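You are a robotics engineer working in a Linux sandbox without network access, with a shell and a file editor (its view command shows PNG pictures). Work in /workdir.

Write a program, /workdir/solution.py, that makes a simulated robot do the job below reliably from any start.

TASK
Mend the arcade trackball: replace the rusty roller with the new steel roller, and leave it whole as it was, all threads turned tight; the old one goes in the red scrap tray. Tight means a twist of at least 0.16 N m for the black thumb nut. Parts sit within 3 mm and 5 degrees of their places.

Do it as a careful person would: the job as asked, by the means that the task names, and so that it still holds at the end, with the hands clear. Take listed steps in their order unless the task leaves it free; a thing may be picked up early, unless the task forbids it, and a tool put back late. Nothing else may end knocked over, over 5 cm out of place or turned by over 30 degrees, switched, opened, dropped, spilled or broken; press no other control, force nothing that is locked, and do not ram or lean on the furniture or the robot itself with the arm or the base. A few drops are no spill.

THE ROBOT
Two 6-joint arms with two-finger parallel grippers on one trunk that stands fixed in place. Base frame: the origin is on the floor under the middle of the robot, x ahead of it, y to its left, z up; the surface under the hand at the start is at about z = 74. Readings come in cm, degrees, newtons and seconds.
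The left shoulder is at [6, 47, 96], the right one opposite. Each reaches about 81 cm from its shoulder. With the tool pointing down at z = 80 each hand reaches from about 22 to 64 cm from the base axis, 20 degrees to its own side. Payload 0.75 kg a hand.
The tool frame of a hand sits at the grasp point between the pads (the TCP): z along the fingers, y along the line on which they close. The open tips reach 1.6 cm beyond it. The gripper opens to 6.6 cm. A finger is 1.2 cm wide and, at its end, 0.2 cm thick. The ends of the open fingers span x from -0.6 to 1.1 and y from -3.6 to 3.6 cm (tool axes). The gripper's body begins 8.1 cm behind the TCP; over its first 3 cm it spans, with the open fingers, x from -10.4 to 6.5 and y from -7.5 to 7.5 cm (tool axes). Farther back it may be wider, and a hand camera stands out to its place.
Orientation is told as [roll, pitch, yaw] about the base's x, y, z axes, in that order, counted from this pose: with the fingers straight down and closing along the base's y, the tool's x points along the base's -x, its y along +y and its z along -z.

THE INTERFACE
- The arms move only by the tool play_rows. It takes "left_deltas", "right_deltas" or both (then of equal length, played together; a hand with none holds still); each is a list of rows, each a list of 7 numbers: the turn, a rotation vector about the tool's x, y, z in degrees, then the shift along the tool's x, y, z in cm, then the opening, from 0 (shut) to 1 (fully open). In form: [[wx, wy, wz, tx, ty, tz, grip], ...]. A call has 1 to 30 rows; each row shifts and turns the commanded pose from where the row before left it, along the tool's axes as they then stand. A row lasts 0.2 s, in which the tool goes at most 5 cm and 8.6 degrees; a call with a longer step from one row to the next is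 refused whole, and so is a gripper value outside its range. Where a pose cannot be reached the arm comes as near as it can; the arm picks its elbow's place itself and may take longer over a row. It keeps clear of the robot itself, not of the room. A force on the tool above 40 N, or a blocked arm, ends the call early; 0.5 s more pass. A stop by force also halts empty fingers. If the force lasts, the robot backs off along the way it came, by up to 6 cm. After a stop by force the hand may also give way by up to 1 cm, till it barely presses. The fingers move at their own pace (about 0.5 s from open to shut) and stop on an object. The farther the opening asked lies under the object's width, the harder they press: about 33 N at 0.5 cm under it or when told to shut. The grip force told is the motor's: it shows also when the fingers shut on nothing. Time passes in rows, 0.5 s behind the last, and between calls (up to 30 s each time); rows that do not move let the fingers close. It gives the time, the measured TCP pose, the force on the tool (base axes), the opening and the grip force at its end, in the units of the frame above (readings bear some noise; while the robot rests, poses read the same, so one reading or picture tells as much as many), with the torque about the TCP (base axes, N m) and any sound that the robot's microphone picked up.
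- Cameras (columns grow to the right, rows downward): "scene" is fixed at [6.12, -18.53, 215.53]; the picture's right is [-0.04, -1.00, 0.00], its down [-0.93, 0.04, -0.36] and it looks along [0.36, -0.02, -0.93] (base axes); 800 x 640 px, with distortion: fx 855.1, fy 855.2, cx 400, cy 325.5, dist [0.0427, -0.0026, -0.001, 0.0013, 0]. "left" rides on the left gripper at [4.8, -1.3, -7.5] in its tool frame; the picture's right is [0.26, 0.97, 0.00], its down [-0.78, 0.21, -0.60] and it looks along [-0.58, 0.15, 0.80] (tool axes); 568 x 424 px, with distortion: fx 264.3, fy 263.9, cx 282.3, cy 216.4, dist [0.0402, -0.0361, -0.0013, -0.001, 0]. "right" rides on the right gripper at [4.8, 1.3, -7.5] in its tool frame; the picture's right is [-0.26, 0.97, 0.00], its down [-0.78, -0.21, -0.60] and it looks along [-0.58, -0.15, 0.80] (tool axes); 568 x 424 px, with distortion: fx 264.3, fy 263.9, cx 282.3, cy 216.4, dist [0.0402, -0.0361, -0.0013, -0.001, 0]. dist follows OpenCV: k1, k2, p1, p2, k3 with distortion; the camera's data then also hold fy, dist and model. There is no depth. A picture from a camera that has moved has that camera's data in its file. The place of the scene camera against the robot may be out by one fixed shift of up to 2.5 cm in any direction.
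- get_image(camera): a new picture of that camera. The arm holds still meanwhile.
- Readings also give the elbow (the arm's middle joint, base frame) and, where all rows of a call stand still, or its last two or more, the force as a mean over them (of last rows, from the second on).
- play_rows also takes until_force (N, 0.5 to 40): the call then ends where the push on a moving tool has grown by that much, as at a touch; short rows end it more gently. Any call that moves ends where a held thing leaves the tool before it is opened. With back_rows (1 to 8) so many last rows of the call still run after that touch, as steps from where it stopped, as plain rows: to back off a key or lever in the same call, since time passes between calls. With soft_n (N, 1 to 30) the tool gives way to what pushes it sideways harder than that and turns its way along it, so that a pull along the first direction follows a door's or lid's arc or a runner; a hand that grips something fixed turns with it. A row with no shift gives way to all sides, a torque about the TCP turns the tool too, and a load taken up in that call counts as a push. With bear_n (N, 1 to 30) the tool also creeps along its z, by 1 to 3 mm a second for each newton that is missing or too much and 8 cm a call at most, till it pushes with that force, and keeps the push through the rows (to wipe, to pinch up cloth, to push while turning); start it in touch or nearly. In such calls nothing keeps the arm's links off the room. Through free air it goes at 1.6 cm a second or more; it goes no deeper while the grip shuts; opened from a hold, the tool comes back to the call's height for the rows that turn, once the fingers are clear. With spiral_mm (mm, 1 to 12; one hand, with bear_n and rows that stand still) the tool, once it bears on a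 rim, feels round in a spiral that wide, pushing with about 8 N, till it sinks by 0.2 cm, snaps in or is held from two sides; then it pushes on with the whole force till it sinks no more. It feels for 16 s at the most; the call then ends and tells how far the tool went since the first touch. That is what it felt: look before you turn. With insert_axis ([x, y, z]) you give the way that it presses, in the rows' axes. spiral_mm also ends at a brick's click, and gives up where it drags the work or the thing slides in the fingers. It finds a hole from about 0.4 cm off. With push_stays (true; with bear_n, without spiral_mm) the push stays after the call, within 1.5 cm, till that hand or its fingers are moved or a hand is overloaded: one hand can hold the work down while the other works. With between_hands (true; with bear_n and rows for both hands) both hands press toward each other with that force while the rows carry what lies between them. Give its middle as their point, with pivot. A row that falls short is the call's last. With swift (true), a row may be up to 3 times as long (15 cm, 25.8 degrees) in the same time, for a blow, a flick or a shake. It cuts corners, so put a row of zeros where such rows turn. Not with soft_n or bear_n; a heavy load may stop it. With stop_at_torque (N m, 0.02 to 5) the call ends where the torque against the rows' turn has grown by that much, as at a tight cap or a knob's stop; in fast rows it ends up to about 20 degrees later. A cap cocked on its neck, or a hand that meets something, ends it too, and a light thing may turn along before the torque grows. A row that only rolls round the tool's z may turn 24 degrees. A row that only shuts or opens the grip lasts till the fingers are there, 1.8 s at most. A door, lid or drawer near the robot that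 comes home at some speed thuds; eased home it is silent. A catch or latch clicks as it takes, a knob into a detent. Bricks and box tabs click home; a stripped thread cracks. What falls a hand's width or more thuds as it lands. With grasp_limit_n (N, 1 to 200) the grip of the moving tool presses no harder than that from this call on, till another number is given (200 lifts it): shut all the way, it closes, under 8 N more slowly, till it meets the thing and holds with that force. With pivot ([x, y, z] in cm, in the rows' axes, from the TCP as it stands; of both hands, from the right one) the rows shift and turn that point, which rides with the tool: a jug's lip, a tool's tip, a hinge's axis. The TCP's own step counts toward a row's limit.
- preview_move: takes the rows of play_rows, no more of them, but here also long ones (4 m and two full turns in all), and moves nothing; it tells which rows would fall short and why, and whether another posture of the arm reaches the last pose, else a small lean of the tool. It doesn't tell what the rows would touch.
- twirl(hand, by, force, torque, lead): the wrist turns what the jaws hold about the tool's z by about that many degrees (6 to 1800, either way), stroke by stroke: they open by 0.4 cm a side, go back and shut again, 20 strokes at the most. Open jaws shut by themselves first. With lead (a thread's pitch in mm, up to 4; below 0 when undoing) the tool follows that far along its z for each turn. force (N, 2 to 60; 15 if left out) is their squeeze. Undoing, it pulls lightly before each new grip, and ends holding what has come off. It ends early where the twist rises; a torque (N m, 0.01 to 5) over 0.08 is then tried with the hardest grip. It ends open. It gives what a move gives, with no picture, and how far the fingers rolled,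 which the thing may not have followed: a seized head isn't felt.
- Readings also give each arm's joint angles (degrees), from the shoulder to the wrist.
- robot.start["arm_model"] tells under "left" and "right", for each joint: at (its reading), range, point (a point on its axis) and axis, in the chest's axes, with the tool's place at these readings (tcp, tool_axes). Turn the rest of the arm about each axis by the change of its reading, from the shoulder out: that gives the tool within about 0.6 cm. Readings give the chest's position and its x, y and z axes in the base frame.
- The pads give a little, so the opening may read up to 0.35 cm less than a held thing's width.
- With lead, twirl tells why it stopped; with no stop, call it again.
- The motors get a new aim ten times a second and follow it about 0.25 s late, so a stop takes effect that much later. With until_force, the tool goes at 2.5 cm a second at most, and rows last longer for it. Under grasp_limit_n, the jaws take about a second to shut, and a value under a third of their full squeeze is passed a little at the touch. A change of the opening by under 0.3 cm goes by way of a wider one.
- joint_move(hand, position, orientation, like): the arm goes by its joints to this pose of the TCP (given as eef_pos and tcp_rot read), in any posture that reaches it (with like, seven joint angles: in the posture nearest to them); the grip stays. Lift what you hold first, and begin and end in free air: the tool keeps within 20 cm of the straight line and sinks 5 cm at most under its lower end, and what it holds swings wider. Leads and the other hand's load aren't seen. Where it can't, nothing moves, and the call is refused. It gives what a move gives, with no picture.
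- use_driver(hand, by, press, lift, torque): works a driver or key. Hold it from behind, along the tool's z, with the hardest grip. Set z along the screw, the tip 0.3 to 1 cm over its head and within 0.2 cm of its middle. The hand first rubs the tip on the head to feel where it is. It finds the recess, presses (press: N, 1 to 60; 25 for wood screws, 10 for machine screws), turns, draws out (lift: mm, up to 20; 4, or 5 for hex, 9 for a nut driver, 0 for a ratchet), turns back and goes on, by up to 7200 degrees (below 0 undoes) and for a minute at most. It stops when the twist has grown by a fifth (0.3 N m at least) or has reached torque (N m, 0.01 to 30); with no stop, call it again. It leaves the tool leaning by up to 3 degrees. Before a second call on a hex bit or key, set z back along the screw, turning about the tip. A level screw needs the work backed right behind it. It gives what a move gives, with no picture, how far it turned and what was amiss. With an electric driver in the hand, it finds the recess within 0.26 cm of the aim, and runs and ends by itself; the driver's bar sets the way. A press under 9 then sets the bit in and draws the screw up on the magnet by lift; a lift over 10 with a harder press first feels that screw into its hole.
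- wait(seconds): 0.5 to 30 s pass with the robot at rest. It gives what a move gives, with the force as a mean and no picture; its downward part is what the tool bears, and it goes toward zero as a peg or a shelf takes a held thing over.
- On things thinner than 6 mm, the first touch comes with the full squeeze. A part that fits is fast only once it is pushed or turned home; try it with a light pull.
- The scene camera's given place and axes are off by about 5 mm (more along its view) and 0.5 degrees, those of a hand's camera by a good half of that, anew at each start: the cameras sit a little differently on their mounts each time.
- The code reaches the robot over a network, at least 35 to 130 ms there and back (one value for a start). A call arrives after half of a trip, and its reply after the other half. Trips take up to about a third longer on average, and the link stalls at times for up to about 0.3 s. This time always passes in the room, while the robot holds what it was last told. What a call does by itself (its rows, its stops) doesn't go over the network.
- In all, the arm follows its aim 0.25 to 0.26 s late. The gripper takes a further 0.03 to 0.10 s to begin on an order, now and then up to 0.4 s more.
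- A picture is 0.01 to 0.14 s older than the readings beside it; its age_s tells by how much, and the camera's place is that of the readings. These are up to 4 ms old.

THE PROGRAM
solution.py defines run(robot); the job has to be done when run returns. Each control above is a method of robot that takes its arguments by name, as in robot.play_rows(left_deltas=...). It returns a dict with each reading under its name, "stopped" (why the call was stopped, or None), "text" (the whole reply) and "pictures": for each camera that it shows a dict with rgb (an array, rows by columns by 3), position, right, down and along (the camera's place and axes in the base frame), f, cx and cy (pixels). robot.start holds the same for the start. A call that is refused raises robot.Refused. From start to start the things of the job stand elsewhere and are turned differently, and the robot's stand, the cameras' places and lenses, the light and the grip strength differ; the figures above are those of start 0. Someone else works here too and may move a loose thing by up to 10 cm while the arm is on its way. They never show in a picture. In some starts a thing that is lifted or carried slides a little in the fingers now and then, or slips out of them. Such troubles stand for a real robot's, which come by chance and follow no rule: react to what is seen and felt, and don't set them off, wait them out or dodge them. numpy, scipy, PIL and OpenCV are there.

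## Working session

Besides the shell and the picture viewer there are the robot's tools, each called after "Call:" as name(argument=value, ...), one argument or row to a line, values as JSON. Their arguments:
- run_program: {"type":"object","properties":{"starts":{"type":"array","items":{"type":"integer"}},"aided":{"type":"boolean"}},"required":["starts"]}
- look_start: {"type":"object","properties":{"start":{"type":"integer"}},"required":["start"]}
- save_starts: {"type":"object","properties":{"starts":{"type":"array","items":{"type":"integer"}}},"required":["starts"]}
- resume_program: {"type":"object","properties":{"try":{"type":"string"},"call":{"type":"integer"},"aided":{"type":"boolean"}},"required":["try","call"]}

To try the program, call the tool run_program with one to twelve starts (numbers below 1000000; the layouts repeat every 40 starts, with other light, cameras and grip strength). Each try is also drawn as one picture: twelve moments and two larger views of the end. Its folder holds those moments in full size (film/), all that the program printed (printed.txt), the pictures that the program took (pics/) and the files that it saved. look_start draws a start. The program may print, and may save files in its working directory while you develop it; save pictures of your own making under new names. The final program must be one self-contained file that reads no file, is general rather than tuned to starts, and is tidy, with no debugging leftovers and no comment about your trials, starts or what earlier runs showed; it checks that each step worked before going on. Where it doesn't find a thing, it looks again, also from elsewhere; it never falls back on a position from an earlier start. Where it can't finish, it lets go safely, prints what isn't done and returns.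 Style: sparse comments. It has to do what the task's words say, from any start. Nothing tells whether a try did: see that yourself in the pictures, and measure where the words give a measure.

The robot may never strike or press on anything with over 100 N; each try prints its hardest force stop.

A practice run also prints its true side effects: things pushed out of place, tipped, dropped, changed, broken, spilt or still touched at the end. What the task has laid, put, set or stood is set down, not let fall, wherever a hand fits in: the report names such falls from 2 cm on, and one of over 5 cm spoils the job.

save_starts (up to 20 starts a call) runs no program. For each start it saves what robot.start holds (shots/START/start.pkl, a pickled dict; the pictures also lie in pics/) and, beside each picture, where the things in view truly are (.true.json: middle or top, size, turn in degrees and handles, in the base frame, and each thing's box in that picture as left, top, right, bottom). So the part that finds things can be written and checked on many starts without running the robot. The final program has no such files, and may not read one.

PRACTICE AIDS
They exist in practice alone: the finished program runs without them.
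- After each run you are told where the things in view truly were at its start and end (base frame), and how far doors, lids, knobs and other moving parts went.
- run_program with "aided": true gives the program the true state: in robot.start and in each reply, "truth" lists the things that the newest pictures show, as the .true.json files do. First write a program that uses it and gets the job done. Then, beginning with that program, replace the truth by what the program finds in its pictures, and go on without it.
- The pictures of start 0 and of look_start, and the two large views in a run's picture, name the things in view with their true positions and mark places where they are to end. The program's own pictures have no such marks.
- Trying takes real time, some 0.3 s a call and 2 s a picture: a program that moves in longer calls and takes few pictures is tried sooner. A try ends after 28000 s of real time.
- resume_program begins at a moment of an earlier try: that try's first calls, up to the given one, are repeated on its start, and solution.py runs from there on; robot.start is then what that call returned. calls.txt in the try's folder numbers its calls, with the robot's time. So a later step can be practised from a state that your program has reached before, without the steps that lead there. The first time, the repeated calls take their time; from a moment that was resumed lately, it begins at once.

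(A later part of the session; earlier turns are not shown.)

```bash
cd /workdir && cat src/f_job.py
```

```text
# ---------------------------------------------------------------- the job

THREAD_PITCH, THREAD_TURNS = 0.1, 5.7
GENTLE_GRIP = 15
# The hand leads the sinking nut by this much, so that it holds the trackball down.
BEARING_DOWN = 0.3
# Twists in N m. The joints' friction adds to the reading, so more than the asked 0.16 is wanted:
# the peak twist once, or the firm twist over some degrees if something slips.
SEAT_TWIST, FIRM_TWIST, PEAK_TWIST = 0.16, 0.25, 0.38


class Swivel:
    """A hand that swings to and fro about the nut's axis; `middle` is its pose at angle zero in the nut's frame."""

    def __init__(self, arm, nut, middle):
        self.arm, self.nut, self.middle, self.angle = arm, nut, middle, 0
        lean = norm(swing(-Z, middle[:3, 2]))
        self.limit = np.interp(lean, (0, 4, 10, 20), (70, 50, 38, 27))

    def pose(self, angle, height=0.0):
        return self.nut.pose @ flat(Z * height, angle) @ self.middle

    def to(self, angle, height=0.0, touching=True):
        angles = np.linspace(self.angle, angle, int(abs(angle - self.angle) / 7) + 2)[1:]
        self.arm.follow([self.pose(between, height) for between in angles], fine=True, touching=touching)
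        self.angle = angle

    def regrip(self, angle, force):
        self.arm.grip(Nut.opening)
        self.to(angle, touching=False)
        self.arm.settle(self.pose(angle), 0.1, tries=4, fine=True)
        if abs(self.arm.grip(0, grasp_limit_n=force) - Nut.width) > 0.3:
            raise Mishap('the fingers missed the thumb nut')
        self.arm.hold = inv(self.arm.pose) @ self.nut.pose


class Job(Bench):
    """Takes the trackball apart, swaps the roller and puts it together again."""
    turns = 0.0
    empty_seat = None

    def on_stud(self, turns):
        return raised(self.cover.pose @ Cover.nut_seat, np.clip(turns, 0, THREAD_TURNS) * THREAD_PITCH)

    def nut_is_on(self):
        if self.nut.distance_from(self.on_stud(self.turns)) > 0.5:
            self.unmount(self.nut)
        return self.nut in self.assembly

    def nut_hold(self, *poses):
        poses = raised(self.on_stud(0), 1), *poses
        return self.choose(self.nut, *[self.grasp_costs(self.nut, pose) for pose in poses])

    def reach_nut(self):
        self.nut.pose = self.on_stud(self.turns)
        arm, hold = self.nut_hold()
        return Swivel(arm, self.nut, self.reach_for(arm, self.nut, hold, self.cover))

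    def strokes(self, way):
        """Turns the nut about once round, up (1) or down (-1) its thread, pausing after each stroke."""
        hand = self.reach_nut()
        for _ in range(int(np.ceil(170 / hand.limit))):
            hand.regrip(-way * hand.limit, FULL_GRIP if way > 0 and self.turns < 0.2 else GENTLE_GRIP)
            self.turns += way * hand.limit / 180
            self.nut.pose = self.on_stud(self.turns)
            hand.to(way * hand.limit, 0 if way > 0 else -BEARING_DOWN)
            yield hand
        self.release(hand.arm, Nut.opening)

    def comes_free(self, arm):
        """Pulls lightly on the held nut and watches whether the cover stays behind."""
        def over_cover():
            return apply(inv(self.fit(self.cover, [arm.look()], self.cover.pose, TUMBLING)[0]) @ arm.pose, PINCH)[2]

        arm.grip(0, grasp_limit_n=FULL_GRIP)
        before, start, joints = over_cover(), arm.pose, arm.goal
        for lift in np.arange(0.3, 1.8, 0.15):
            arm.follow([raised(start, lift)], fine=True, touching=True)
            if (arm.pose - start)[2, 3] > 0.4:
                break
        if over_cover() - before > 0.25:
            self.unmount(self.nut)
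            arm.load = self.nut
        else:
            arm.drive([joints], touching=True)
        return arm.load is self.nut

    def loosen_nut(self):
        while self.nut_is_on():
            if self.turns > 2 * THREAD_TURNS:
                raise Stuck('the thumb nut does not come off')
            if self.turns > THREAD_TURNS - 1.2:
                self.look_round()
            for hand in self.strokes(1):
                if self.turns > THREAD_TURNS and self.comes_free(hand.arm):
                    break
        return True

    def start_nut(self, offset):
        """Presses the nut on the stud and turns it. Tells whether the thread has taken."""
        if not self.held:
            arm, hold = self.nut_hold(self.nut.pose)
            self.pick(arm, self.nut, hold)
        arm = self.working
        tool = self.hover(arm, self.cover, frame(offset + Z * THREAD_TURNS * THREAD_PITCH) @ Cover.nut_seat, 1)
        loose = Nut()
        loose.pose = tool @ arm.hold
        hand = Swivel(arm, loose, inv(arm.hold))
        hand.angle = min(hand.limit, 45)
        # A jerk of the thread may stop the arm; the pull tells either way whether it has taken.
        with contextlib.suppress(Mishap):
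            arm.go(hand.pose(hand.angle, 0.4), 0.04, pace=0.4)
            for height in (0.1, -0.2, -0.5):
                hand.to(hand.angle, height)
            hand.to(-hand.angle, -0.5)
        arm.load = None
        if self.comes_free(arm):
            return False
        self.release(arm, Nut.opening)
        self.turns = THREAD_TURNS - 0.2
        self.mount(self.nut, self.cover, inv(self.cover.pose) @ self.on_stud(self.turns))
        return True

    def wrench(self):
        """Turns the nut on in small steps with the hardest grip. Tells whether it has come tight."""
        hand, firm, tight = self.reach_nut(), 0, False
        hand.regrip(min(hand.limit, 30), FULL_GRIP)
        while not tight and hand.angle > -hand.limit:
            hand.to(hand.angle - (1 if hand.arm.torque > SEAT_TWIST else 2.5))
            firm += hand.arm.torque > FIRM_TWIST
            tight = hand.arm.torque > PEAK_TWIST or firm > 8
        print(f'The twist on the thumb nut reads {hand.arm.torque:.2f} N m.')
        self.release(hand.arm, Nut.opening)
        return tight

    def tighten_nut(self):
        """Runs the nut down with a grip that slips before it is tight, tightens it and sees if it is down."""
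        while self.turns > 0.3:
            for hand in self.strokes(-1):
                if hand.arm.torque > SEAT_TWIST and self.turns < 1:
                    self.turns = 0
        if not any(self.wrench() and self.wrench() for _ in range(20)):
            raise Stuck('the thumb nut does not come tight')
        pose, share = self.fit(self.nut, self.find(self.cover), self.on_stud(0), TUMBLING)
        if share < GOOD_FIT:
            raise Mishap('the thumb nut is not where it was')
        self.turns = (pose - self.on_stud(0))[2, 3] / THREAD_PITCH
        return self.turns < 3

    def unscrew_nut(self):
        self.persist(self.loosen_nut, self.cover, self.nut)
        self.set_aside(self.nut)

    def screw_nut(self):
        offsets = itertools.cycle([np.zeros(3)] * 2 + circle(0.15, 0, 4) + circle(0.25, 0, 6))
        self.persist(lambda: (self.nut_is_on() or any(self.start_nut(next(offsets)) for _ in range(3)))
                     and self.tighten_nut(), self.cover, self.nut)

    def rest_ball(self):
        if norm((self.new.pose - self.ring.pose)[:2, 3]) < 9:
            self.set_aside(self.new)
        self.bring(self.ball, self.ring, Ring.seat, 0.5)

    def scrap_roller(self):
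        views = self.find(self.housing)
        body = np.linspace(-X, X, 9) * 1.5
        rust = [colour_at(views, 'rust', apply(self.housing.pose @ seat, body)).mean() for seat in Housing.roller_seats]
        if max(rust) < 0.3:
            raise Stuck('neither roller looks rusty')
        self.empty_seat = Housing.roller_seats[np.argmax(rust)]
        self.mount(self.sound, self.housing, Housing.roller_seats[np.argmin(rust)])
        self.mount(self.old, self.housing, self.empty_seat)
        yaw = heading((inv(self.tray.pose) @ self.old.pose)[:3, 0])
        self.bring(self.old, self.tray, flat(Z * Tray.deck, yaw) @ Roller.resting, 3)

    def make_room(self):
        """Draws the open housing a little away from the new roller if it is in the hand's way."""
        back, costs = self.housing.pose @ frame(X * -1.9), []
        for pose in (back, self.housing.pose):
            self.note(self.housing, pose)
            costs.append(self.grasp_costs(self.new, self.new.pose).min())
        if costs[0] < costs[1] - 25 and norm(back[:2, 3]) < 3:
            self.slide(self.housing, back)
        return True

    def seat_roller(self):
        self.persist(self.make_room, self.housing)
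        self.install(self.new, self.empty_seat)

    def install(self, thing, seat):
        self.find(self.housing)
        self.bring(thing, self.housing, seat, 0.25)
        self.mount(thing, self.housing, seat)

    def creep(self):
        """How far the housing has carried any of its parts from where they belong on the board."""
        return max(norm((part.pose - inv(self.housing.pose) @ part.pose)[:2, 3]) for part in self.assembly)

    def square_up(self):
        """Slides the trackball back to where it stood, if it has crept."""
        for _ in range(6):
            if self.creep() > 0.17:
                self.slide(self.cover, HOME @ Housing.cover_seat, rocking=(6, -6, 5, -5, 4, -3, 1.5, 0))
        print(f'The trackball stands {self.creep():.2f} cm from its place.')
        return self.creep() < 1

    def steps(self):
        return [('find the parts', self.survey),
                ('take off the thumb nut', self.unscrew_nut),
                ('take off the cover', lambda: self.set_aside(self.cover)),
                ('take out the ball', self.rest_ball),
                ('put the rusty roller in the scrap tray', self.scrap_roller),
                ('seat the new roller', self.seat_roller),
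                ('seat the ball', lambda: self.install(self.ball, Housing.ball_seat)),
                ('seat the cover', lambda: self.install(self.cover, Housing.cover_seat)),
                ('screw the thumb nut tight', self.screw_nut),
                ('slide the trackball back to its place', lambda: self.persist(self.square_up, self.cover))]

    def clear_hands(self):
        self.let_go()
        if self.working:
            self.park(self.working)
        return True


def run(robot):
    job = Job(robot)
    steps = job.steps()
    try:
        while steps:
            steps[0][1]()
            print('Done:', steps.pop(0)[0])
            job.look_round()
    except Exception as trouble:
        print(f'Stopped, because {trouble}. Not done:', '; '.join(name for name, _ in steps))
    try:
        job.persist(job.clear_hands)
    except (Stuck, robot.Refused) as trouble:
        print(f'The hands could not be drawn back, because {trouble}.')
```

```bash
cd /workdir && cat src/e_bench.py; ls dev; cat dev/fake.py
```

```text
# ---------------------------------------------------------------- the bench

CLUTTER_HEIGHT = 2.2
PARKED_AHEAD = 20
TOO_AWKWARD = 130
GOOD_FIT = 0.42


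class Bench:
    """Knows where things are, and moves them about without touching others."""

    def __init__(self, robot):
        self.robot = robot
        self.right, self.left = self.arms = Arm(robot, 'right'), Arm(robot, 'left')
        self.board, self.tray, self.ring, self.housing = Board(), Tray(), Ring(), Housing()
        self.cover, self.ball, self.nut = Cover(), Ball(), Nut()
        self.old, self.new = Roller('rusty roller', 'rust'), Roller('new roller', 'steel')
        self.sound = Roller('sound roller', 'steel')
        self.things = [self.tray, self.ring, self.housing, self.cover, self.ball, self.nut,
                       self.old, self.new, self.sound]
        self.assembly = [self.housing]
        self.working = self.scene_camera = self.chart = None

    @property
    def held(self):
        return self.working and self.working.load

    def bodies(self, *without):
        return [(thing.shapes, thing.pose) for thing in self.things if thing.pose is not None and thing not in without]

    def ground(self, points):
        inside = (np.abs(apply(inv(self.board.pose), points)[..., :2]) < self.board.shapes[0].half[:2]).all(-1)
        return np.where(inside, 0, -self.board.thickness)

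    def level(self, points, *without):
        """Height of the ground under points, or of the deck of a thing that stands there."""
        level = self.ground(points)
        for thing in self.things:
            if thing.deck is not None and thing.pose is not None and thing not in without:
                outer = thing.shapes[0]
                over = (np.abs(apply(inv(thing.pose), points) - outer.centre) < outer.half)[..., :2].all(-1)
                level = np.where(over, np.maximum(level, thing.pose[2, 3] + thing.deck), level)
        return level

    def holds_assembly(self, thing):
        return thing in self.assembly and thing.deck is not None

    def is_covered(self, thing):
        lid = {self.housing: self.cover, self.ring: self.ball}.get(thing)
        return lid is not None and norm((lid.pose - thing.pose)[:2, 3]) < 4

    def note(self, thing, pose):
        """Records where a thing is; assembled parts shift together."""
        shift = pose @ inv(thing.pose)
        for other in self.assembly if self.holds_assembly(thing) else [thing]:
            other.pose = shift @ other.pose

    def mount(self, thing, host, seat):
        thing.pose = host.pose @ seat
        self.assembly.append(thing)

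    def unmount(self, thing):
        self.assembly = [part for part in self.assembly if part is not thing]

    def nearest(self, point):
        return min(self.arms, key=lambda arm: (arm.load is None, norm(point - arm.shoulder)))

    def on_table(self, pose):
        """Whether a pose is short of the printed leaflets that stand behind the board."""
        return (inv(self.board.pose) @ pose)[0, 3] < Board.shapes[0].half[0] + 4.5

    # ---- getting to know the place

    def scene(self, earlier=None, ahead=PARKED_AHEAD):
        """A view from the fixed camera; an earlier picture fills in what the dark arms hide."""
        for arm in self.arms:
            self.park(arm, ahead)
        picture = dict(self.robot.get_image(camera='scene')['pictures']['scene'])
        if earlier:
            hidden = 0.85 * np.max(earlier['rgb'], axis=2) > np.max(picture['rgb'], axis=2)
            picture['rgb'] = np.where(hidden[..., None], earlier['rgb'], picture['rgb'])
        view = View(picture)
        if self.scene_camera is not None:
            view.T = self.scene_camera
        return view

    def find_trackball(self):
        """Gives a view that shows the closed trackball, and its cover's pose in the robot's base frame."""
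        picture, table = self.robot.start['pictures']['scene'], lambda _: TABLE_HEIGHT + Board.thickness
        for ahead, enough in ((PARKED_AHEAD, 0.6), (36, 0.5), (50, GOOD_FIT)):
            view = self.scene(picture, ahead)
            score, pose = search([view], TRACKBALL_SIGNS, (45, 0), 45, table, range(0, 360, 6), step=0.4)[0]
            pose, share = fit_part([view], Cover.shapes, pose @ Housing.cover_seat, SLIDING, reaches=(8, 5, 3, 2))
            if score > 0.1 and share > enough:
                return view, pose
            picture = view.lens
        raise Stuck('the trackball was not found')

    def survey(self):
        scene, pose = self.find_trackball()
        self.right.base = self.left.base = Housing.cover_seat @ inv(pose)
        self.scene_camera = scene.T = self.right.base @ scene.T
        self.housing.pose = HOME
        self.mount(self.ball, self.housing, Housing.ball_seat)
        self.mount(self.cover, self.housing, Housing.cover_seat)
        self.mount(self.nut, self.cover, Cover.nut_seat)
        pose = search([scene], Board.signs, (0, 0), 30, lambda _: 0, Board.yaws, step=0.5)[0][1]
        self.board.pose = fit_part([scene], Board.shapes, pose, SLIDING, self.bodies(), (8, 5, 3, 2))[0]
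        self.park(self.left)
        views = [*self.calibrate(self.right, [((3, -14, 0), 27, 50, 0), ((8, -24, 0), 27, -20, -15),
                                              ((-8, -12, 0), 26, -20, -10)]),
                 *self.calibrate(self.left, [((5, 14, 0), 25, -40, 0), ((3, 28, 0), 27, 20, -15),
                                             ((-8, 12, 0), 24, 20, -10)])]
        self.chart = Chart(self.ground)
        self.chart.add_thing(self.housing)
        for view in views:
            self.chart.add_view(view)
        for thing in (self.tray, self.ring, self.new):
            self.find(thing, [pose for _, pose in self.spot(thing, [scene, *views], (0, 0), 42)])

    def calibrate(self, arm, surroundings):
        """Looks at the closed trackball from many sides to learn how the arm's readings are off."""
        top, mirror = np.array([0, 0, 6.8]), 1 if arm is self.right else -1
        stations = [(top, distance, roll * mirror, pitch) for distance, roll, pitch in
                    ((24, -20, 0), (20, 45, 0), (19, -75, 0), (16, -130, 0), (16, -20, 15), (16, 120, -5))]
        views, marks = [], []
        for point, distance, roll, pitch in stations + surroundings:
            view = self.look_at(arm, np.array(point, float), distance, roll, pitch)
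            views.append(view)
            arm.fit_mount(views)
            if len(views) <= 3:
                marks += self.sight_trackball(arm.place_camera(view), top)
                arm.fit_to_marks(marks)
            if len(views) == 3:
                arm.fit_to_edges(views, self.assembly, self.board)
        if arm.fit_to_edges(views, self.assembly, self.board) < 0.5:
            raise Stuck(f'the pictures of the {arm.side} hand do not agree with its readings')
        return views

    def sight_trackball(self, view, top):
        expected, scale = view.project(top), view.pixels_per_cm(top)
        area = np.pi * (2.3 * scale) ** 2
        balls = [c for c, a in view.blobs('yellow') if 0.3 * area < a < 2.5 * area and norm(c - expected) < 130]
        marks = [(view, top, pixel) for pixel in balls[:1]]
        for bar in Cover.bars * len(marks):
            point = apply(self.cover.pose, bar.centre)
            near = view.project(point) + balls[0] - expected
            marks += [(view, point, c) for c, _ in view.blobs('orange', area / 10) if norm(c - near) < 2.5 * scale][:1]
        return marks

    # ---- finding things

    def spot(self, thing, views, centre, reach):
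        """Places where a thing seems to lie, with their scores, best first."""
        def level(points):
            return (thing.pose - thing.resting)[2, 3] if fixed else self.level(points, thing) + perch

        fixed, found = self.holds_assembly(thing), []
        others = self.bodies(*self.assembly) if fixed else self.bodies(thing)
        for perch in (0,) if fixed else thing.perches:
            found += search(views, thing.signs, centre, reach, level, thing.yaws, others)
        found = sorted((place for place in found if self.on_table(place[1])), key=lambda place: -place[0])
        return [(score, pose @ thing.resting) for score, pose in found[:6] if score > 0.08]

    def fit(self, thing, views, guess, freedom):
        fits = [fit_part(views, thing.shapes, guess, freedom, self.bodies(), reaches)
                for reaches in ((14, 8, 5, 3, 2), (4, 3, 2))]
        return max(fits, key=lambda fit: fit[1])

    def track(self, thing, views):
        """Corrects a thing's pose by a little. Tells whether it was seen there."""
        pose, share = self.fit(thing, views, thing.pose, SLIDING)
        if share > GOOD_FIT:
            self.note(thing, pose)
        return share > GOOD_FIT

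    def inspect(self, thing, guess):
        """Looks for a thing from three sides near a guessed pose. Gives the views if it is found."""
        for _ in range(2):
            point, arm = guess[:3, 3], self.nearest(guess[:3, 3])
            distance = 13 + thing.shapes[0].half.max()
            views = [self.look_at(arm, point, distance, roll) for roll in (70, 0, -70)]
            for view in views:
                self.chart.add_view(view)
            leads = [(0.7, guess), *[(0.3, pose) for pose in thing.errand], *self.spot(thing, views, point, 12)]
            freedom = SLIDING if thing in self.assembly else thing.freedom
            fits = [(score, *self.fit(thing, views, pose, freedom)) for score, pose in leads]
            _, guess, share = max(fits, key=lambda fit: fit[0] * max(fit[2] - GOOD_FIT, 0))
            if share < GOOD_FIT:
                break
            if norm(guess[:3, 3] - point) < 3:
                thing.pose = guess if thing.pose is None else thing.pose
                self.note(thing, guess)
                self.chart.add_thing(thing)
                return views
        return None

    def find(self, thing, guesses=None):
        """Gets a thing's exact pose, searching ever more widely if it is not where it should be."""
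        def leads():
            yield from [thing.pose] if guesses is None else guesses
            centre = (HOME if thing.pose is None else thing.pose)[:3, 3] * [1, 1, 0]
            for spread in (9, 25):
                views = [self.scene()]
                for point in (centre + [x * 8, y * spread, 0] for y in (1, 0, -1) for x in (-1, 1)):
                    views.append(self.look_at(self.nearest(point), point, 26, 0, -10))
                yield from (pose for _, pose in self.spot(thing, views, centre, 2 * spread))

        for guess in leads():
            views = self.inspect(thing, guess)
            if views:
                return views
        raise Stuck(f'the {thing.name} was not found')

    def look_round(self):
        """Makes sure that the loose parts still lie where they were last seen."""
        for thing in (self.cover, self.ball, self.new, self.nut):
            point = thing.pose[:3, 3]
            if thing not in self.assembly and not self.track(thing, [self.look_at(self.nearest(point), point, 18)]):
                self.find(thing)

    # ---- moving about

    def room(self, points, *without):
        """Distance of points from the nearest known thing."""
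        flat_points = points.reshape(-1, 3)
        room = np.full(len(flat_points), 9.0)
        for shapes, T in self.bodies(*without):
            local = apply(inv(T), flat_points)
            near = np.flatnonzero((np.abs(local - shapes[0].centre) < shapes[0].half.max() + 4).all(1))
            for shape in shapes:
                if shape.solid:
                    room[near] = np.minimum(room[near], shape.distance(local[near]))
        return room.reshape(points.shape[:-1])

    def is_free(self, arm, poses, margin=1.2):
        points = hand_points(max(arm.width, arm.opening))
        if arm.load:
            points = np.r_[points, apply(arm.hold, arm.load.surface())]
        points = apply_each(poses, points)
        return min(self.room(points, arm.load).min(), points[..., 2].min() - CLUTTER_HEIGHT) > margin

    def park(self, arm, ahead=PARKED_AHEAD):
        goal = frame(arm.shoulder, arm.base[:3, :3]) @ frame((ahead, -0.15 * arm.points[1][1], 7), hand_axes(0))
        if arm is self.working:
            self.travel(arm, goal)
            self.working = None
        else:
            arm.move(goal)

    def travel(self, arm, goal):
        """Goes up just high enough to pass over everything, across, and down to the goal."""
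        if self.working not in (None, arm):
            self.park(self.working)
        self.working, start = arm, arm.pose
        for level in np.arange(min(start[2, 3], goal[2, 3]), 32, 0.7):
            up, over = (raised(pose, max(level - pose[2, 3], 0)) for pose in (start, goal))
            if self.is_free(arm, [up, *arm.line(up, over, 1.0)]):
                break
        arm.move(up, over, goal, pace=1.2 if arm.load else 2.5)

    def look_at(self, arm, point, distance, roll=0, pitch=0):
        arm.opening = FULL_OPENING
        for farther in range(20):
            pose = arm.viewpoint(point, distance + farther, arm.bearing(point) + roll, pitch)
            if self.is_free(arm, pose, 1.5) and arm.clears_stand(pose[:3, 3], -2):
                break
        try:
            self.travel(arm, pose)
        except Mishap as mishap:
            print(f'Looking from elsewhere, because {mishap}.')
        return arm.look()

    # ---- choosing how to hold things and where to put them

    def costs(self, arm, thing, tools, limit=TOO_AWKWARD):
        """How awkward and how cramped each of an array of tool poses is."""
        def least_room(tools):
            points = apply_each(tools, hand_points(thing.opening))
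            height = points[..., 2] - self.ground(points)
            unknown = np.maximum(self.chart.room(points), height - CLUTTER_HEIGHT)
            return np.min([self.room(points, thing), height + 0.15, unknown], axis=(0, 2))

        costs = arm.strain(tools)
        possible = costs < limit
        if possible.any():
            costs[possible] += 150 * np.maximum(0.35 - least_room(tools[possible]), 0)
        return costs

    def stance(self, arm, thing, pose, hold):
        """The best tool pose that has a thing, held in this way, at a pose."""
        tools = pose @ thing.spins @ inv(hold)
        costs = self.costs(arm, thing, tools)
        if costs.min() > TOO_AWKWARD + 20:
            raise Mishap(f'the {arm.side} hand cannot get at the {thing.name} there')
        return tools[costs.argmin()]

    def grasp_costs(self, thing, pose):
        """The cost of each arm (rows) holding a thing at a pose by each of its grasps (columns)."""
        grasps, penalties = (np.array(column, float) for column in zip(*thing.grasps))
        costs = np.full((len(self.arms), len(grasps)), float(TOO_AWKWARD))
        for (arm, best), spin in itertools.product(zip(self.arms, costs), thing.spins):
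            best[:] = np.minimum(best, self.costs(arm, thing, pose @ spin @ grasps, best))
        return costs + penalties / 2

    def choose(self, thing, *costs):
        """The arm and the hold that suit all these grasp costs best."""
        total = np.where(np.max(costs, axis=0) < TOO_AWKWARD, sum(costs), np.inf)
        if np.isinf(total.min()):
            raise Stuck(f'neither hand can take the {thing.name} where it has to go')
        arm, grasp = np.unravel_index(total.argmin(), total.shape)
        return self.arms[arm], inv(thing.grasps[grasp][0])

    def free_spot(self, thing, near, yaw, arms):
        """A resting pose close to a point, in easy reach of the arms, with room for fingers all round."""
        spots = np.array(list(itertools.product(range(-40, 41), range(-40, 41), [0.0])))
        spots[:, 2] = self.ground(spots)
        outline = apply(flat((0, 0, 0), yaw), thing.surface(2)) * [1, 1, 0] + Z * 0.5
        reach = np.array([norm((spots - arm.shoulder)[:, :2], axis=1) for arm in arms])
        off_board = (spots[:, 2] < 0) * 3 * norm(outline, axis=1).max()
        costs = norm(spots - near, axis=1) + 5 * np.maximum(np.abs(reach - 43) - 13, 0).max(0) + off_board
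        for spot in spots[np.argsort(costs + 500 * ~arms[0].clears_stand(spots, 3))]:
            if self.chart.room(spot + outline).min() > 2 and self.room(spot + outline, thing).min() > 3.5 \
                    and (self.level(spot + outline + 1.5 * np.sign(outline), thing) == spot[2]).all():
                return flat(spot, yaw) @ thing.resting
        raise Stuck(f'there is no free place for the {thing.name}')

    def spare_seat(self, thing):
        point = thing.pose[:3, 3] * [1, 1, 0]
        return inv(self.board.pose) @ self.free_spot(thing, point, heading(thing.pose[:3, 0]), [self.nearest(point)])

    # ---- handling

    def standoff(self, pose, depth):
        """A tool pose drawn back along the fingers by a depth, or until they have room to open."""
        fingers = np.vstack([hand_points(opening) for opening in np.linspace(0, FULL_OPENING, 5)])
        while depth < 12 and self.room(apply(pose, fingers - Z * depth)).min() < 0.8:
            depth += 0.5
        return pose @ frame(Z * -depth)

    def reach_for(self, arm, thing, hold, guide=None):
        """Brings the open fingers round a thing, checking on the way where it (or its guide) is."""
        guide = guide or thing
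        grasp = inv(thing.pose) @ self.stance(arm, thing, thing.pose, hold)
        arm.opening = FULL_OPENING
        self.travel(arm, self.standoff(thing.pose @ grasp, 5))
        for depth in (-1.8, 0):
            if not self.track(guide, [arm.look()]):
                raise Mishap(f'the {guide.name} is not where it was')
            arm.grip(thing.opening)
            arm.go(thing.pose @ grasp @ frame(Z * depth), 0.08, pace=0.4 - depth / 4)
        return grasp

    def pick(self, arm, thing, hold):
        self.reach_for(arm, thing, hold)
        if abs(arm.grip(0, grasp_limit_n=FULL_GRIP) - thing.width) > 0.3:
            thing.shun(hold)
            raise Mishap(f'the fingers missed the {thing.name}')
        arm.load, arm.hold = thing, inv(arm.pose) @ thing.pose
        arm.move(raised(arm.pose, 1.5), pace=0.4)

    def check_hold(self, arm, view):
        """Sees how the load really sits in the fingers, believing the least change that explains the picture."""
        thing, pivot = arm.load, arm.pose @ frame(PINCH)
        fits = []
        for tilt, slide in itertools.product(thing.tilts, (0, 0.5)):
            guess = pivot @ twist([0, tilt, 0, 0, 0, slide]) @ inv(pivot) @ arm.pose @ arm.hold
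            doubt = 0.25 if tilt else 0.15 if slide else 0
            fits.append((*fit_part([view], thing.shapes, guess, PINCHED, self.bodies(), pivot=pivot), doubt))
        pose, share, _ = max(fits, key=lambda fit: fit[1] - fit[2])
        if share > GOOD_FIT:
            thing.pose, arm.hold = pose, inv(arm.pose) @ pose

    def hover(self, arm, host, seat, height):
        """Brings the load exactly over a seat. Gives the tool pose that would have it seated."""
        thing = arm.load
        self.travel(arm, raised(self.stance(arm, thing, host.pose @ seat, arm.hold), height + 2))
        for _ in range(2):
            view = arm.look()
            self.check_hold(arm, view)
            if host is not self.board and len(view.outline(host.shapes, host.pose, self.bodies())[0]) > 40:
                if not self.track(host, [view]):
                    raise Mishap(f'the {host.name} is not where it was')
            tool = self.stance(arm, thing, host.pose @ seat, arm.hold)
            arm.go(raised(tool, height), 0.05, pace=0.6)
        return tool

    def release(self, arm, opening):
        arm.load = None
        arm.grip(max(opening, arm.width))
        arm.move(self.standoff(arm.pose, 3.5), pace=0.7)

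    def place(self, arm, host, seat):
        thing = arm.load
        tool = self.hover(arm, host, seat, 1.4)
        arm.go(raised(tool, 0.08), 0.11, pace=0.25, tries=3)
        self.release(arm, thing.opening)
        thing.pose = host.pose @ seat

    def slide(self, part, goal, rocking=()):
        """Drags the whole assembly over the board, by the grasp on a part that has the farthest to go.

        Turning it to and fro by the rocking angles keeps friction from holding it short of the goal.
        """
        ways = np.array([norm(apply(goal @ tool, PINCH) - apply(part.pose @ tool, PINCH)) for tool, _ in part.grasps])
        costs = self.grasp_costs(part, part.pose)
        arm, hold = self.choose(part, costs + 60 * (ways < ways.max() - 0.01))
        self.reach_for(arm, part, hold)
        if abs(arm.grip(0, grasp_limit_n=FULL_GRIP) - part.width) > 0.5:
            raise Mishap(f'the fingers missed the {part.name}')
        grasp = inv(part.pose) @ arm.pose
        arm.move(goal @ grasp, pace=0.2)
        for angle in rocking:
            arm.follow(arm.line(arm.pose, goal @ flat((0, 0, 0), angle) @ grasp, 0.3), fine=True)
        arm.settle(goal @ grasp, 0.05, tries=5, fine=bool(rocking))
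        self.note(part, goal)
        self.release(arm, part.opening)
        self.find(part)

    def let_go(self):
        """Empties the working hand: a load is set down at a free place, as it hangs if it cannot be levelled."""
        arm, thing = self.working, self.held
        if thing:
            arm.move(raised(arm.pose, max(7 - thing.pose[2, 3], 0)), pace=0.7)
            seat = self.spare_seat(thing)
            if self.costs(arm, thing, self.board.pose @ seat @ thing.spins @ inv(arm.hold)).min() > TOO_AWKWARD:
                hanging = frame(seat[:3, 3], (inv(self.board.pose) @ thing.pose)[:3, :3])
                lowest = apply_each([seat, hanging], thing.surface())[..., 2].min(1)
                seat = raised(hanging, lowest[0] - lowest[1])
            self.place(arm, self.board, seat)
        elif arm and arm.opening < FULL_OPENING:
            self.release(arm, arm.width + 0.8)

    def persist(self, attempt, *things):
        """Repeats an attempt until it succeeds; after a mishap it lets go and finds the things anew."""
        upset = False
        for _ in range(TRIES):
            try:
                if upset:
                    self.let_go()
                    for thing in things:
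                        if thing is not self.board and not self.is_covered(thing):
                            self.find(thing)
                upset = False
                if attempt():
                    return
            except Mishap as mishap:
                print(f'Trying again, because {mishap}.')
                upset = True
        raise Stuck(f'{TRIES} tries failed')

    def route(self, thing, host, seat):
        """Arm, hold, host and seat for a thing's next move: straight there, or first to where it can be taken anew."""
        goal = host.pose @ seat
        here, there = self.grasp_costs(thing, thing.pose), self.grasp_costs(thing, goal)
        if isinstance(thing, Roller) and (here + there).min() > here.min() + there.min() + 35:
            middle = (self.right.shoulder + self.left.shoulder) / 2 + self.right.base[:3, :3] @ X * 35
            goal = self.free_spot(thing, middle * [1, 1, 0], heading(goal[:3, 0]), self.arms)
            host, seat, there = self.board, inv(self.board.pose) @ goal, self.grasp_costs(thing, goal)
        return (*self.choose(thing, here, there), host, seat)

    def bring(self, thing, host, seat, within):
        """Moves a thing onto a seat of a host, until it is seen to sit there."""
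        def attempt():
            target = host, seat
            if self.is_covered(host):
                self.set_aside(thing)
                self.find(host)
            if not self.held:
                arm, hold, *target = self.route(thing, host, seat)
                thing.errand = thing.pose, host.pose @ seat
                self.pick(arm, thing, hold)
            self.place(self.working, *target)
            views = self.find(thing)
            if target[0] is self.tray:
                self.find(host)
            elif target[0] is self.housing and not self.is_covered(host):
                self.track(host, views)
            return thing.distance_from(host.pose @ seat) < within

        self.unmount(thing)
        # A roller may lie within its host, whereas the other things may hide theirs.
        self.persist(attempt, *((host, thing) if isinstance(thing, Roller) else (thing, host)))
        thing.errand = ()

    def set_aside(self, thing):
        self.bring(thing, self.board, self.spare_seat(thing), 2.5)


a3.py
a4.py
a5.py
a6.py
base0.py
calls.py
col1.py
cov1.pkl
cov1.py
d1.py
d2.py
d3.py
d4.py
d5.py
d6.py
dbg.py
drop.py
e1.py
e2.py
e3.py
ed.py
fake.py
fing.pkl
fing1.py
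fing2.py
h1.py
hooks.py
id1.py
kin1.py
kin2.py
kin3.py
kin4.py
last_open.py
m1.py
m10.py
m11.py
m12.py
m13.py
m14.py
m2.py
m20.py
m21.py
m22.py
m23.py
m24.py
m25.py
m26.py
m27.py
m27_.py
m28.py
m28_.py
m3.py
m4.py
m5.py
m6.py
m7.py
m8.py
m9.py
mk.py
mont.py
mount.pkl
moves.py
n1.py
n2.py
n3.py
n4.py
n5.py
n6.py
n7.py
n8.py
o.py
r1.py
r2.py
r3.py
r4.py
r5.py
r6.py
r7.py
r8.py
r9.py
refind.py
replay.py
rock.py
sl.py
st363.py
stat.py
t1.py
tq.py
ts.py
ts2.py
v0.py
"""kinematic stand-in: checks planning only. usage: fake.py start..."""
exec(open('/workdir/dev/o.py').read())
import json, types
BARE = np.load('/workdir/pics/bare_032_start8.npy') | np.load('/workdir/pics/bare_032_start37.npy')
OUT = []; STAT = {}
def drive(self, path, rest=1, touching=False, **o):
    if not np.all(np.abs(np.diff([self.goal, *path], axis=0)) < 30): raise Stuck('no smooth way')
    for q in path:
        m = min((q - self.limits[:, 0]).min(), (self.limits[:, 1] - q).min())
        if m < STAT['limit'][0]: STAT["limit"] = (int(m), int(np.argmin(np.minimum(q - self.limits[:, 0], self.limits[:, 1] - q))), STAT['step'])
        STAT['rows'] += 1
    if path: self.q = self.goal = self.aim = path[-1]
    self.support = 0; self.torque = 0.5 if JOB.turns < .3 and STAT['step'] == 8 else 0
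    self.width = self.opening if self.opening > 0 else WIDTH[0]
    self.trouble()
Arm.drive = drive
Arm.look = lambda self: types.SimpleNamespace(outline=lambda *a: ([],))
Bench.track = lambda *a: True
Bench.check_hold = lambda *a: None
def find(self, thing, guesses=None):
    point = thing.pose[:3, 3]; arm = self.nearest(point)
    return [self.look_at(arm, point, 13 + thing.shapes[0].half.max(), roll) for roll in (70, 0, -70)]
Bench.find = find
WIDTH = [0]
_reach = Bench.reach_for
def reach_for(self, arm, thing, *a):
    WIDTH[0] = thing.width; return _reach(self, arm, thing, *a)
Bench.reach_for = reach_for
_choose = Bench.choose
def choose(self, t, *c):
    o = _choose(self, t, *c)
    if t is not self.nut or len(c) > 1: OUT.append(f"{t.name.split()[t is self.nut]}:{o[0].side[0]}" + '/'.join('%.0f' % x.ravel()[sum(c).argmin()] for x in c))
    return o
Bench.choose = choose
_spot = Bench.free_spot
def free_spot(self, *a, **k):
    o = _spot(self, *a, **k); OUT.append('@%.0f,%.0f' % tuple(o[:2, 3])); return o
Bench.free_spot = free_spot
def comes_free(self, arm):
    if STAT['step'] == 1:
        self.unmount(self.nut); arm.load = self.nut; return True
    return False
Job.comes_free = comes_free
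Bench.fit = lambda s, t, v, g, f: (g, 1)
def colour_at(views, colour, points): return np.array([points[:, 0].mean() < 0], float)
def setup(n, seed=0):
    global JOB
    start = pickle.load(open(f'/workdir/shots/{n}/start.pkl', 'rb'))
    truth = {t['name']: t for f in glob.glob(f'/workdir/shots/{n}/pics/*true.json') for t in json.load(open(f))['things'] if 'centre' in t}
    JOB = J = Job(types.SimpleNamespace(start=start))
    b = truth['blue work board']['centre']; rng = np.random.default_rng(seed * 100 + n)
    for a in J.arms: a.base = frame(-np.array([b[0] - 7.5, b[1], 74.8])); a.errors = rng.normal(size=18) * ERROR_SPREAD * np.r_[[.4] * 3, [.8] * 3, [.3] * 12] * (seed > 0)
    J.housing.pose = HOME; J.mount(J.ball, J.housing, Housing.ball_seat); J.mount(J.cover, J.housing, Housing.cover_seat); J.mount(J.nut, J.cover, Cover.nut_seat)
    J.board.pose = flat((7.5, 0, 0)); J.tray.pose = flat((1.5, 31, 0)); J.ring.pose = flat((9, -18.5, 0)); J.new.pose = true_pose('new roller', truth)
    J.chart = Chart(J.ground); J.chart.mark(BARE.ravel())
    for t in (J.housing, J.tray, J.ring, J.new):
        if t.pose is not None: J.chart.add_thing(t)
    OUT.clear(); STAT.update(limit=(99,), rows=0, step=0)
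    return J
if __name__ == '__main__':
    seed = int(sys.argv[1])
    for n in map(int, sys.argv[2:]):
        J = setup(n, seed); t0 = time.time()
        if J.new.pose is None: print(n, 'roller hidden'); continue
        p = '(%.0f,%.0f,%.1f,y%.0f)' % (*J.new.pose[:3, 3], heading(J.new.pose[:3, 0]))
        try:
            for a in J.arms: J.park(a)
            J.find(J.new)
            for STAT['step'], (name, f) in list(enumerate(J.steps()))[1:]: f()
            J.clear_hands()
        except Stuck as e: OUT.append('STUCK ' + str(e))
        print(n, p, *OUT, STAT['limit'], STAT['rows'], flush=True)
```

```bash
cd /workdir && cat src/a_geom.py src/b_parts.py
```

```text
"""Replaces the rusty roller of the arcade trackball.

Lengths are in cm, angles in degrees. Poses are 4x4 matrices in the work frame: its origin lies
on the work board under the seated ball, x points to the stud and z up.
"""
import contextlib
import functools
import itertools

import cv2
import numpy as np
from scipy.spatial.transform import Rotation

inv = np.linalg.inv
norm = np.linalg.norm
X, Y, Z = np.eye(3)
HOME = np.eye(4)
FINGERS_DOWN = np.diag([-1.0, 1.0, -1.0])
TABLE_HEIGHT = 74
TRIES = 12


class Stuck(Exception):
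    """A step could not be done."""


class Mishap(Stuck):
    """A step went wrong in a way that another try may mend."""


# ---------------------------------------------------------------- geometry

def turn(vector):
    return cv2.Rodrigues(np.radians(np.asarray(vector, float)))[0]


def turn_of(R):
    return Rotation.from_matrix(R).as_rotvec(degrees=True)


def frame(point=(0, 0, 0), R=np.eye(3)):
    T = np.eye(4)
    T[:3, :3], T[:3, 3] = R, point
    return T


def flat(point, yaw=0.0):
    return frame(point, turn(Z * yaw))


def twist(six):
    return frame(six[3:], turn(six[:3]))


def apply(T, points):
    return np.asarray(points, float) @ T[:3, :3].T + T[:3, 3]


def apply_each(poses, points):
    poses = np.asarray(poses)
    return points @ np.swapaxes(poses[..., :3, :3], -1, -2) + poses[..., None, :3, 3]


def gap(goal, now):
    return np.r_[turn_of(goal[:3, :3] @ now[:3, :3].T), goal[:3, 3] - now[:3, 3]]


def raised(T, height):
    return frame(Z * height) @ T


def unit(vector):
    return vector / max(norm(vector), 1e-9)


def heading(vector):
    return np.degrees(np.arctan2(vector[..., 1], vector[..., 0]))


def wrap(angle):
    return (angle + 180) % 360 - 180


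def swing(a, b):
    """The rotation vector that takes direction a to direction b."""
    axis = np.cross(a, b)
    return unit(axis) * np.degrees(np.arctan2(norm(axis), a @ b))


def ramp(value, low, high):
    return np.clip((value - low) / (high - low), 0, 1)


def robust_fit(residuals, x, sigma, scale, steps=3):
    """Reweighted Gauss-Newton with a zero-mean prior on x."""
    for _ in range(steps):
        r = residuals(x)
        J = np.array([(residuals(x + e) - r) / 1e-3 for e in np.eye(len(x)) * 1e-3])
        weight = 1 / (1 + (r / scale) ** 2) ** 2 / max(scale, 1) ** 2
        x = x - np.linalg.solve(J * weight @ J.T + np.diag(sigma ** -2.0), J @ (weight * r) + x / sigma ** 2)
    return x


class Shape:
    """An axis-aligned box, cylinder or sphere; `rounded` names the axes in which it is round."""

    def __init__(self, colour, centre, half, rounded='', solid=True):
        self.colour, self.solid = colour, solid
        self.centre, self.half = np.array(centre, float), np.array(half, float)
        self.rounded = np.array([axis in rounded for axis in 'xyz'])

    def vertices(self, eye):
        angles = np.linspace(0, 2 * np.pi, 40, endpoint=False)
        circle = np.c_[np.cos(angles), np.sin(angles)]
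        if self.rounded.all():
            sight = eye - self.centre
            near = min(self.half[0] / norm(sight), 0.99)
            rim = np.c_[circle * np.sqrt(1 - near ** 2), np.full(len(circle), near)]
            corners = rim @ turn(swing(Z, sight)).T
        elif self.rounded.any():
            corners = np.ones((len(circle), 3))
            corners[:, self.rounded] = circle
            corners = np.r_[corners, -corners]
        else:
            corners = np.array(list(itertools.product((-1, 1), repeat=3)))
        return self.centre + corners * self.half

    def hides(self, eye, points):
        half = np.maximum(self.half - 0.03, 0.01)
        start, way = (eye - self.centre) / half, (points - eye) / half + 1e-9
        ends = np.sort([(-1 - start) / way, (1 - start) / way], axis=0)
        enter, leave = np.maximum(ends[0].max(1), 0), np.minimum(ends[1].min(1), 1)
        if self.rounded.any():
            start, way = start[self.rounded], way[:, self.rounded]
            a, b = (way ** 2).sum(1), way @ start
            root = np.sqrt(np.maximum(b ** 2 - a * (start @ start - 1), 0))
            enter, leave = np.maximum(enter, (-b - root) / a), np.minimum(leave, (-b + root) / a)
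        return enter < leave

    def surface(self, spacing=1.0):
        counts = (2 * self.half / spacing).astype(int) + 2
        grid = np.array(list(itertools.product(*[np.linspace(-1, 1, count) for count in counts])))
        grid = grid[np.abs(grid).max(1) == 1]
        grid[:, self.rounded] /= np.maximum(norm(grid[:, self.rounded], axis=1, keepdims=True), 1)
        return self.centre + grid * self.half

    def distance(self, points):
        """Signed distance of points from the surface."""
        local = points - self.centre
        beyond = (np.abs(local) - self.half)[:, ~self.rounded]
        if self.rounded.any():
            beyond = np.c_[beyond, norm(local[:, self.rounded], axis=1) - self.half[self.rounded][0]]
        return norm(np.maximum(beyond, 0), axis=1) + np.minimum(beyond.max(1), 0)


def box(colour, xs, ys, zs, solid=True):
    limits = np.array([xs, ys, zs], float)
    return Shape(colour, limits.mean(1), np.abs(limits[:, 1] - limits[:, 0]) / 2, solid=solid)


def walls(xs, ys, top):
    return [*[box(None, (x, x + inward), ys, (0, top)) for x, inward in zip(xs, (0.3, -0.3))],
            *[box(None, xs, (y, y + inward), (0, top)) for y, inward in zip(ys, (0.3, -0.3))]]


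def post(colour, x, y, radius, zs, solid=True):
    return Shape(colour, (x, y, np.mean(zs)), (radius, radius, (zs[1] - zs[0]) / 2), 'xy', solid)


def shaft(colour, radius, xs):
    return Shape(colour, (np.mean(xs), 0, 0), ((xs[1] - xs[0]) / 2, radius, radius), 'yz')


# ---------------------------------------------------------------- the hand and the things

FULL_OPENING, FULL_GRIP = 6.6, 200
PINCH = np.array([0.3, 0, 1.25])
# Corners of the finger on the tool's +y side, with y counted from its pad.
TIP_FRONT, TIP_BACK = np.array([0.872, 0.012, 1.629]), np.array([-0.079, 0.003, 1.61])
TIP_OUTER = np.array([0.872, 0.246, 1.629])
ROOT_BACK, ROOT_OUTER = np.array([-2.489, 0.672, -5.0]), np.array([1.918, 2.412, -3.5])
FINGER = np.array([TIP_FRONT, TIP_BACK, TIP_OUTER, ROOT_OUTER, (-3.1, 0.8, -6.5), (1.9, 0.5, -3.5),
                   (2, 4.5, -6), (-3.1, 4.5, -6.5)])
KNUCKLE = np.array([(x, y, z) for x, z in ((1.9, -3.4), (2.6, -3.9), (3.0, -4.8), (2.6, -7.5), (-1, -7.5))
                    for y in (0.45, 2.9)] + [(1.5, 4.5, -7.5)])
FINGER_SKIN = np.array([(x, y, 1.62 - 5.12 * share) for share in (0, 0.1, 0.2, 0.3, 0.42, 0.55, 0.7, 0.85, 1, 1.15, 1.3)
                        for y, front in ((0, 1.5), (0.12 + 1.1 * share, 1.3), (0.24 + 2.17 * share, 1.05))
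                        for x in np.linspace(-0.08 - 1.92 * share, 0.87 + front * share, int(2.5 + 4 * share))])
HAND_BODY = np.array([*itertools.product((-3.3, 0, 3.3), np.linspace(-8, 8, 9), (-7.6, -11)),
                      *itertools.product((-11, -8.5, -6), (-3, 0, 3), (-9.5, -15)),
                      *itertools.product((5, 7), (-3, -1, 1, 3), (-6.6, -9.5))])
CAMERA_MOUNT = {'left': twist([-31.163, -23.965, 72.438, 4.82, -1.28, -7.46]),
                'right': twist([-25.679, -33.357, 100.808, 4.82, 1.28, -7.36])}
# How far a fit may turn a thing about x, y, z and shift it along them.
SLIDING = (0.01, 0.01, 3, 0.5, 0.5, 0.001)
TUMBLING = (3, 3, 6, 0.5, 0.5, 0.3)
PINCHED = (0.5, 3, 0.5, 0.4, 0.08, 0.04)


def hand_points(opening):
    finger = FINGER_SKIN + Y * opening / 2
    return np.vstack([finger, finger * [1, -1, 1], HAND_BODY])


def hand_axes(yaw, pitch=0.0):
    """Tool axes; a positive pitch swings the fingers out along `yaw`."""
    return turn(Z * yaw) @ turn(Y * -pitch) @ FINGERS_DOWN


def hand_at(point, R, local=PINCH):
    """The tool pose with axes R that has the tool's point `local` at `point`."""
    return frame(np.asarray(point, float) - R @ local, R)


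def spins(axis, angles):
    return np.array([frame(R=turn(axis * angle)) for angle in sorted(angles, key=abs)])


def circle(radius, z, count=12):
    return [turn(Z * 360 * k / count) @ X * radius + Z * z for k in range(count)]


def border(xs, ys, z):
    corners = np.array([(xs[0], ys[0], z), (xs[1], ys[0], z), (xs[1], ys[1], z), (xs[0], ys[1], z)], float)
    return np.linspace(corners, np.roll(corners, 1, axis=0), 5, endpoint=False).reshape(-1, 3)


class Thing:
    """Something on the bench, described in its own frame.

    resting: its pose on level ground; perches: how much higher it may be caught on something;
    deck: the height at which it bears other things; freedom: how it can be displaced;
    signs: colours expected at points, by which it is spotted;
    grasps: tool poses that hold it, each with a penalty; spins: turns that leave it the same;
    tilts: how far it may tip in the fingers; errand: the poses from and to which it is being moved.
    """
    pose = deck = None
    errand = ()
    resting = HOME
    freedom = SLIDING
    yaws = perches = (0,)
    tilts = (0, -15, 15, -35, 35)
    spins = HOME[None]

    def surface(self, spacing=1.0):
        return np.vstack([shape.surface(spacing) for shape in self.shapes])

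    def shun(self, hold):
        """Puts a penalty on the grasps that pinch where this hold does."""
        self.grasps = [(tool, penalty + 20 * (norm(apply(hold @ tool, PINCH) - PINCH) < 0.3))
                       for tool, penalty in self.grasps]

    def distance_from(self, pose):
        """How far it sticks out of the space that it would fill at a pose."""
        return max(shape.distance(apply(inv(pose) @ self.pose, shape.surface())).max() for shape in self.shapes)


class Board(Thing):
    name = 'work board'
    thickness = 0.8
    shapes = [box('blue', (-15, 15), (-40, 40), (-thickness, 0))]
    signs = [('blue', border((-14.3, 14.3), (-39.3, 39.3), 0)), ('not blue', border((-16, 16), (-41, 41), 0))]
    yaws = range(-90, 90)


class Tray(Thing):
    name = 'scrap tray'
    deck = 0.4
    shapes = [box('red', (-4.98, 4.98), (-5.98, 5.98), (0, 2.45), solid=False), *walls((-5, 5), (-6, 6), 2.5)]
    signs = [('red', border((-4.3, 4.3), (-5.3, 5.3), 2.3)), ('not red', border((-6, 6), (-7, 7), 1.5))]
    yaws = range(-90, 90, 10)


class Ring(Thing):
    name = 'ball rest'
    seat = flat((0, 0, 3.1))
    shapes = [post('dark', 0, 0, 2.05, (0, 0.8))]
    signs = [('dark', circle(1.78, 0.5)), ('not dark', circle(0.7, 0.4)), ('blue', circle(2.9, 0.4))]


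class Housing(Thing):
    name = 'housing'
    deck = 0.4
    ball_seat, cover_seat = flat((0, 0, 4.8)), flat((0, 0, 6.5))
    roller_seats = flat((-2.5, -1.5, 2.3), -90), flat((1.5, 2.5, 2.3))
    forks = [box(None, *apply(seat, [(x - 0.2, -y, -1.9), (x + 0.2, y, z)]).T) for seat in roller_seats
             for x, y, z in ((-2.8, 0.45, 0.4), (-2.25, 1.1, 0.7), (2.25, 1.1, 0.7), (3.5, 0.45, 0.4))]
    shapes = [box('black', (-5.5, 7.2), (-5.5, 5.5), (0.4, 3.8), solid=False), *walls((-5.5, 7.2), (-5.5, 5.5), 3.8),
              post(None, 5.6, 0, 0.7, (0.4, 6.2)), post(None, 5.6, 0, 0.3, (6.2, 7.1)), *forks,
              post(None, 1.75, -1.75, 0.7, (0.4, 3)),
              *[post(None, x, y, 0.35, (0, 4.6)) for x in (-4.85, 6.55) for y in (-4.85, 4.85)]]
    signs = [('dark', border((-5.35, 7.05), (-5.35, 5.35), 3.3)), ('dark', [(5.6, 0, 5)]),
             ('not dark', border((-6.5, 8.2), (-6.5, 6.5), 3.3))]
    yaws = range(-88, 89, 4)
    width, opening = 0.3, 1.6
    grasps = [(hand_at((-5.35, 0, 3.2), hand_axes(yaw, pitch)), 0) for yaw in (-90, 90) for pitch in range(-20, 21, 4)]


class Cover(Thing):
    name = 'cover'
    deck, freedom = 0, TUMBLING
    nut_seat = flat((5.6, 0, 0.7))
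    bars = [box('orange', (-0.95, 2.55), (3.75 * side, 4.65 * side), (0, 1.48)) for side in (-1, 1)]
    shapes = [box('cream', (-5.5, 7.2), (-5.5, 5.5), (-2.7, 0)), *bars]
    signs = [*[('orange', [(x, y, 3.8) for x in (-0.6, 0.8, 2.2)]) for y in (-4.2, 4.2)],
             ('cream', border((-5, 6.7), (-5, 5), 2.7)), ('not cream', circle(1.9, 2.7))]
    resting, perches = flat((0, 0, 2.7)), (0, 1.8, 3.6)
    yaws = range(-88, 89, 4)
    width, opening = 0.9, 2.4
    grasps = [(hand_at((0.8, y, 0.65), hand_axes(yaw, pitch)), 0)
              for y in (-4.2, 4.2) for yaw in (0, 180) for pitch in range(-30, 31, 2)]


class Ball(Thing):
    name = 'ball'
    freedom = TUMBLING
    shapes = [Shape('yellowish', (0, 0, 0), [2.86] * 3, 'xyz')]
    signs = [('yellow', circle(2.3, 2.86)), ('not yellow', circle(4, 2.86))]
    resting, perches = flat((0, 0, 2.86)), (0, 1.8)
    tilts = (0,)
    width, opening = 5.6, FULL_OPENING
    grasps = [(hand_at((0, 0, 0), hand_axes(0, pitch), PINCH - Z * 0.3), 0) for pitch in range(0, 45, 2)]
    spins = spins(Z, range(0, 360, 10))


class Nut(Thing):
    name = 'thumb nut'
    freedom = TUMBLING
    shapes = [post(None, 0, 0, 1.27, (-0.7, 0.68)), post('grey', 0, 0, 1.278, (0.69, 0.7), solid=False),
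              post('dark', 0, 0, 0.32, (0.69, 0.7), solid=False)]
    signs = [('grey', circle(0.85, 1.3)), ('not grey', circle(2.5, 1.3))] * 2
    resting = flat((0, 0, 0.7))
    width, opening = 2.45, 3.6
    grasps = [(hand_at((0, 0, 0.1), hand_axes(0, pitch)), 0) for pitch in range(0, 37)]
    spins = spins(Z, range(0, 360, 4))


class Roller(Thing):
    """Its x axis points to the toothed wheel, which the hand's camera should face."""
    freedom = TUMBLING
    resting, perches = frame((0, 0, 0.88), turn(Y * -5.2)), (0, 1.1, 2.3)
    yaws = range(0, 360, 8)
    width, opening = 1.3, 2.2
    grasps = [(hand_at((x, 0, 0), hand_axes(yaw, pitch), PINCH - Z * deeper), 8 * abs(x) - 10 * deeper + 8 - yaw / 30)
              for x in np.arange(-1.5, 1.1, 0.5) for yaw in (0, 180)
              for pitch in range(-35, 36, 5) for deeper in (0, 0.2)]
    wheel = shaft('dark', 1.17, (2.83, 3.03))
    spins = spins(X, range(-36, 37, 3))

    def __init__(self, name, colour):
        self.name = name
        self.shapes = [shaft(colour, 0.68, (-2, 2)), shaft('steel', 0.5, (-2.5, -2)), shaft(None, 0.5, (2, 2.5)),
                       self.wheel]
        self.grasps = [(tool, penalty) for tool, penalty in self.grasps
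                       if self.wheel.distance(apply(tool, hand_points(self.width))).min() > 0.25]
        self.signs = [*[(colour, [(x * side, 0, 1) for x in np.linspace(0, 1.8, 5)]) for side in (-1, 1)],
                      *[('dark', [(2.92, y * side, 1.2) for y in (0.55, 0.8)]) for side in (-1, 1)],
                      ('not ' + colour, [(x, y, 0.8) for x in (-1, 0, 1, 2, 3.8) for y in (-1.5, 1.5)] + [(4, 0, 0.8)]),
                      ('not dark', [(x, y, 0.8) for x in (1, 2, 3.8) for y in (-1.7, 1.7)] + [(4.2, 0, 0.8)])]


TRACKBALL_SIGNS = [('yellow', circle(1.2, 7.2)), ('grey', [(5.6, 0, 7.8) + point for point in circle(0.7, 0)]),
                   ('orange', [(x, y, 7.6) for x in (-0.3, 0.8, 1.9) for y in (-4.2, 4.2)]),
                   ('cream', [(x, y, 6.5) for x in (-4.3, 6.2) for y in (-3.8, 3.8)])]
```

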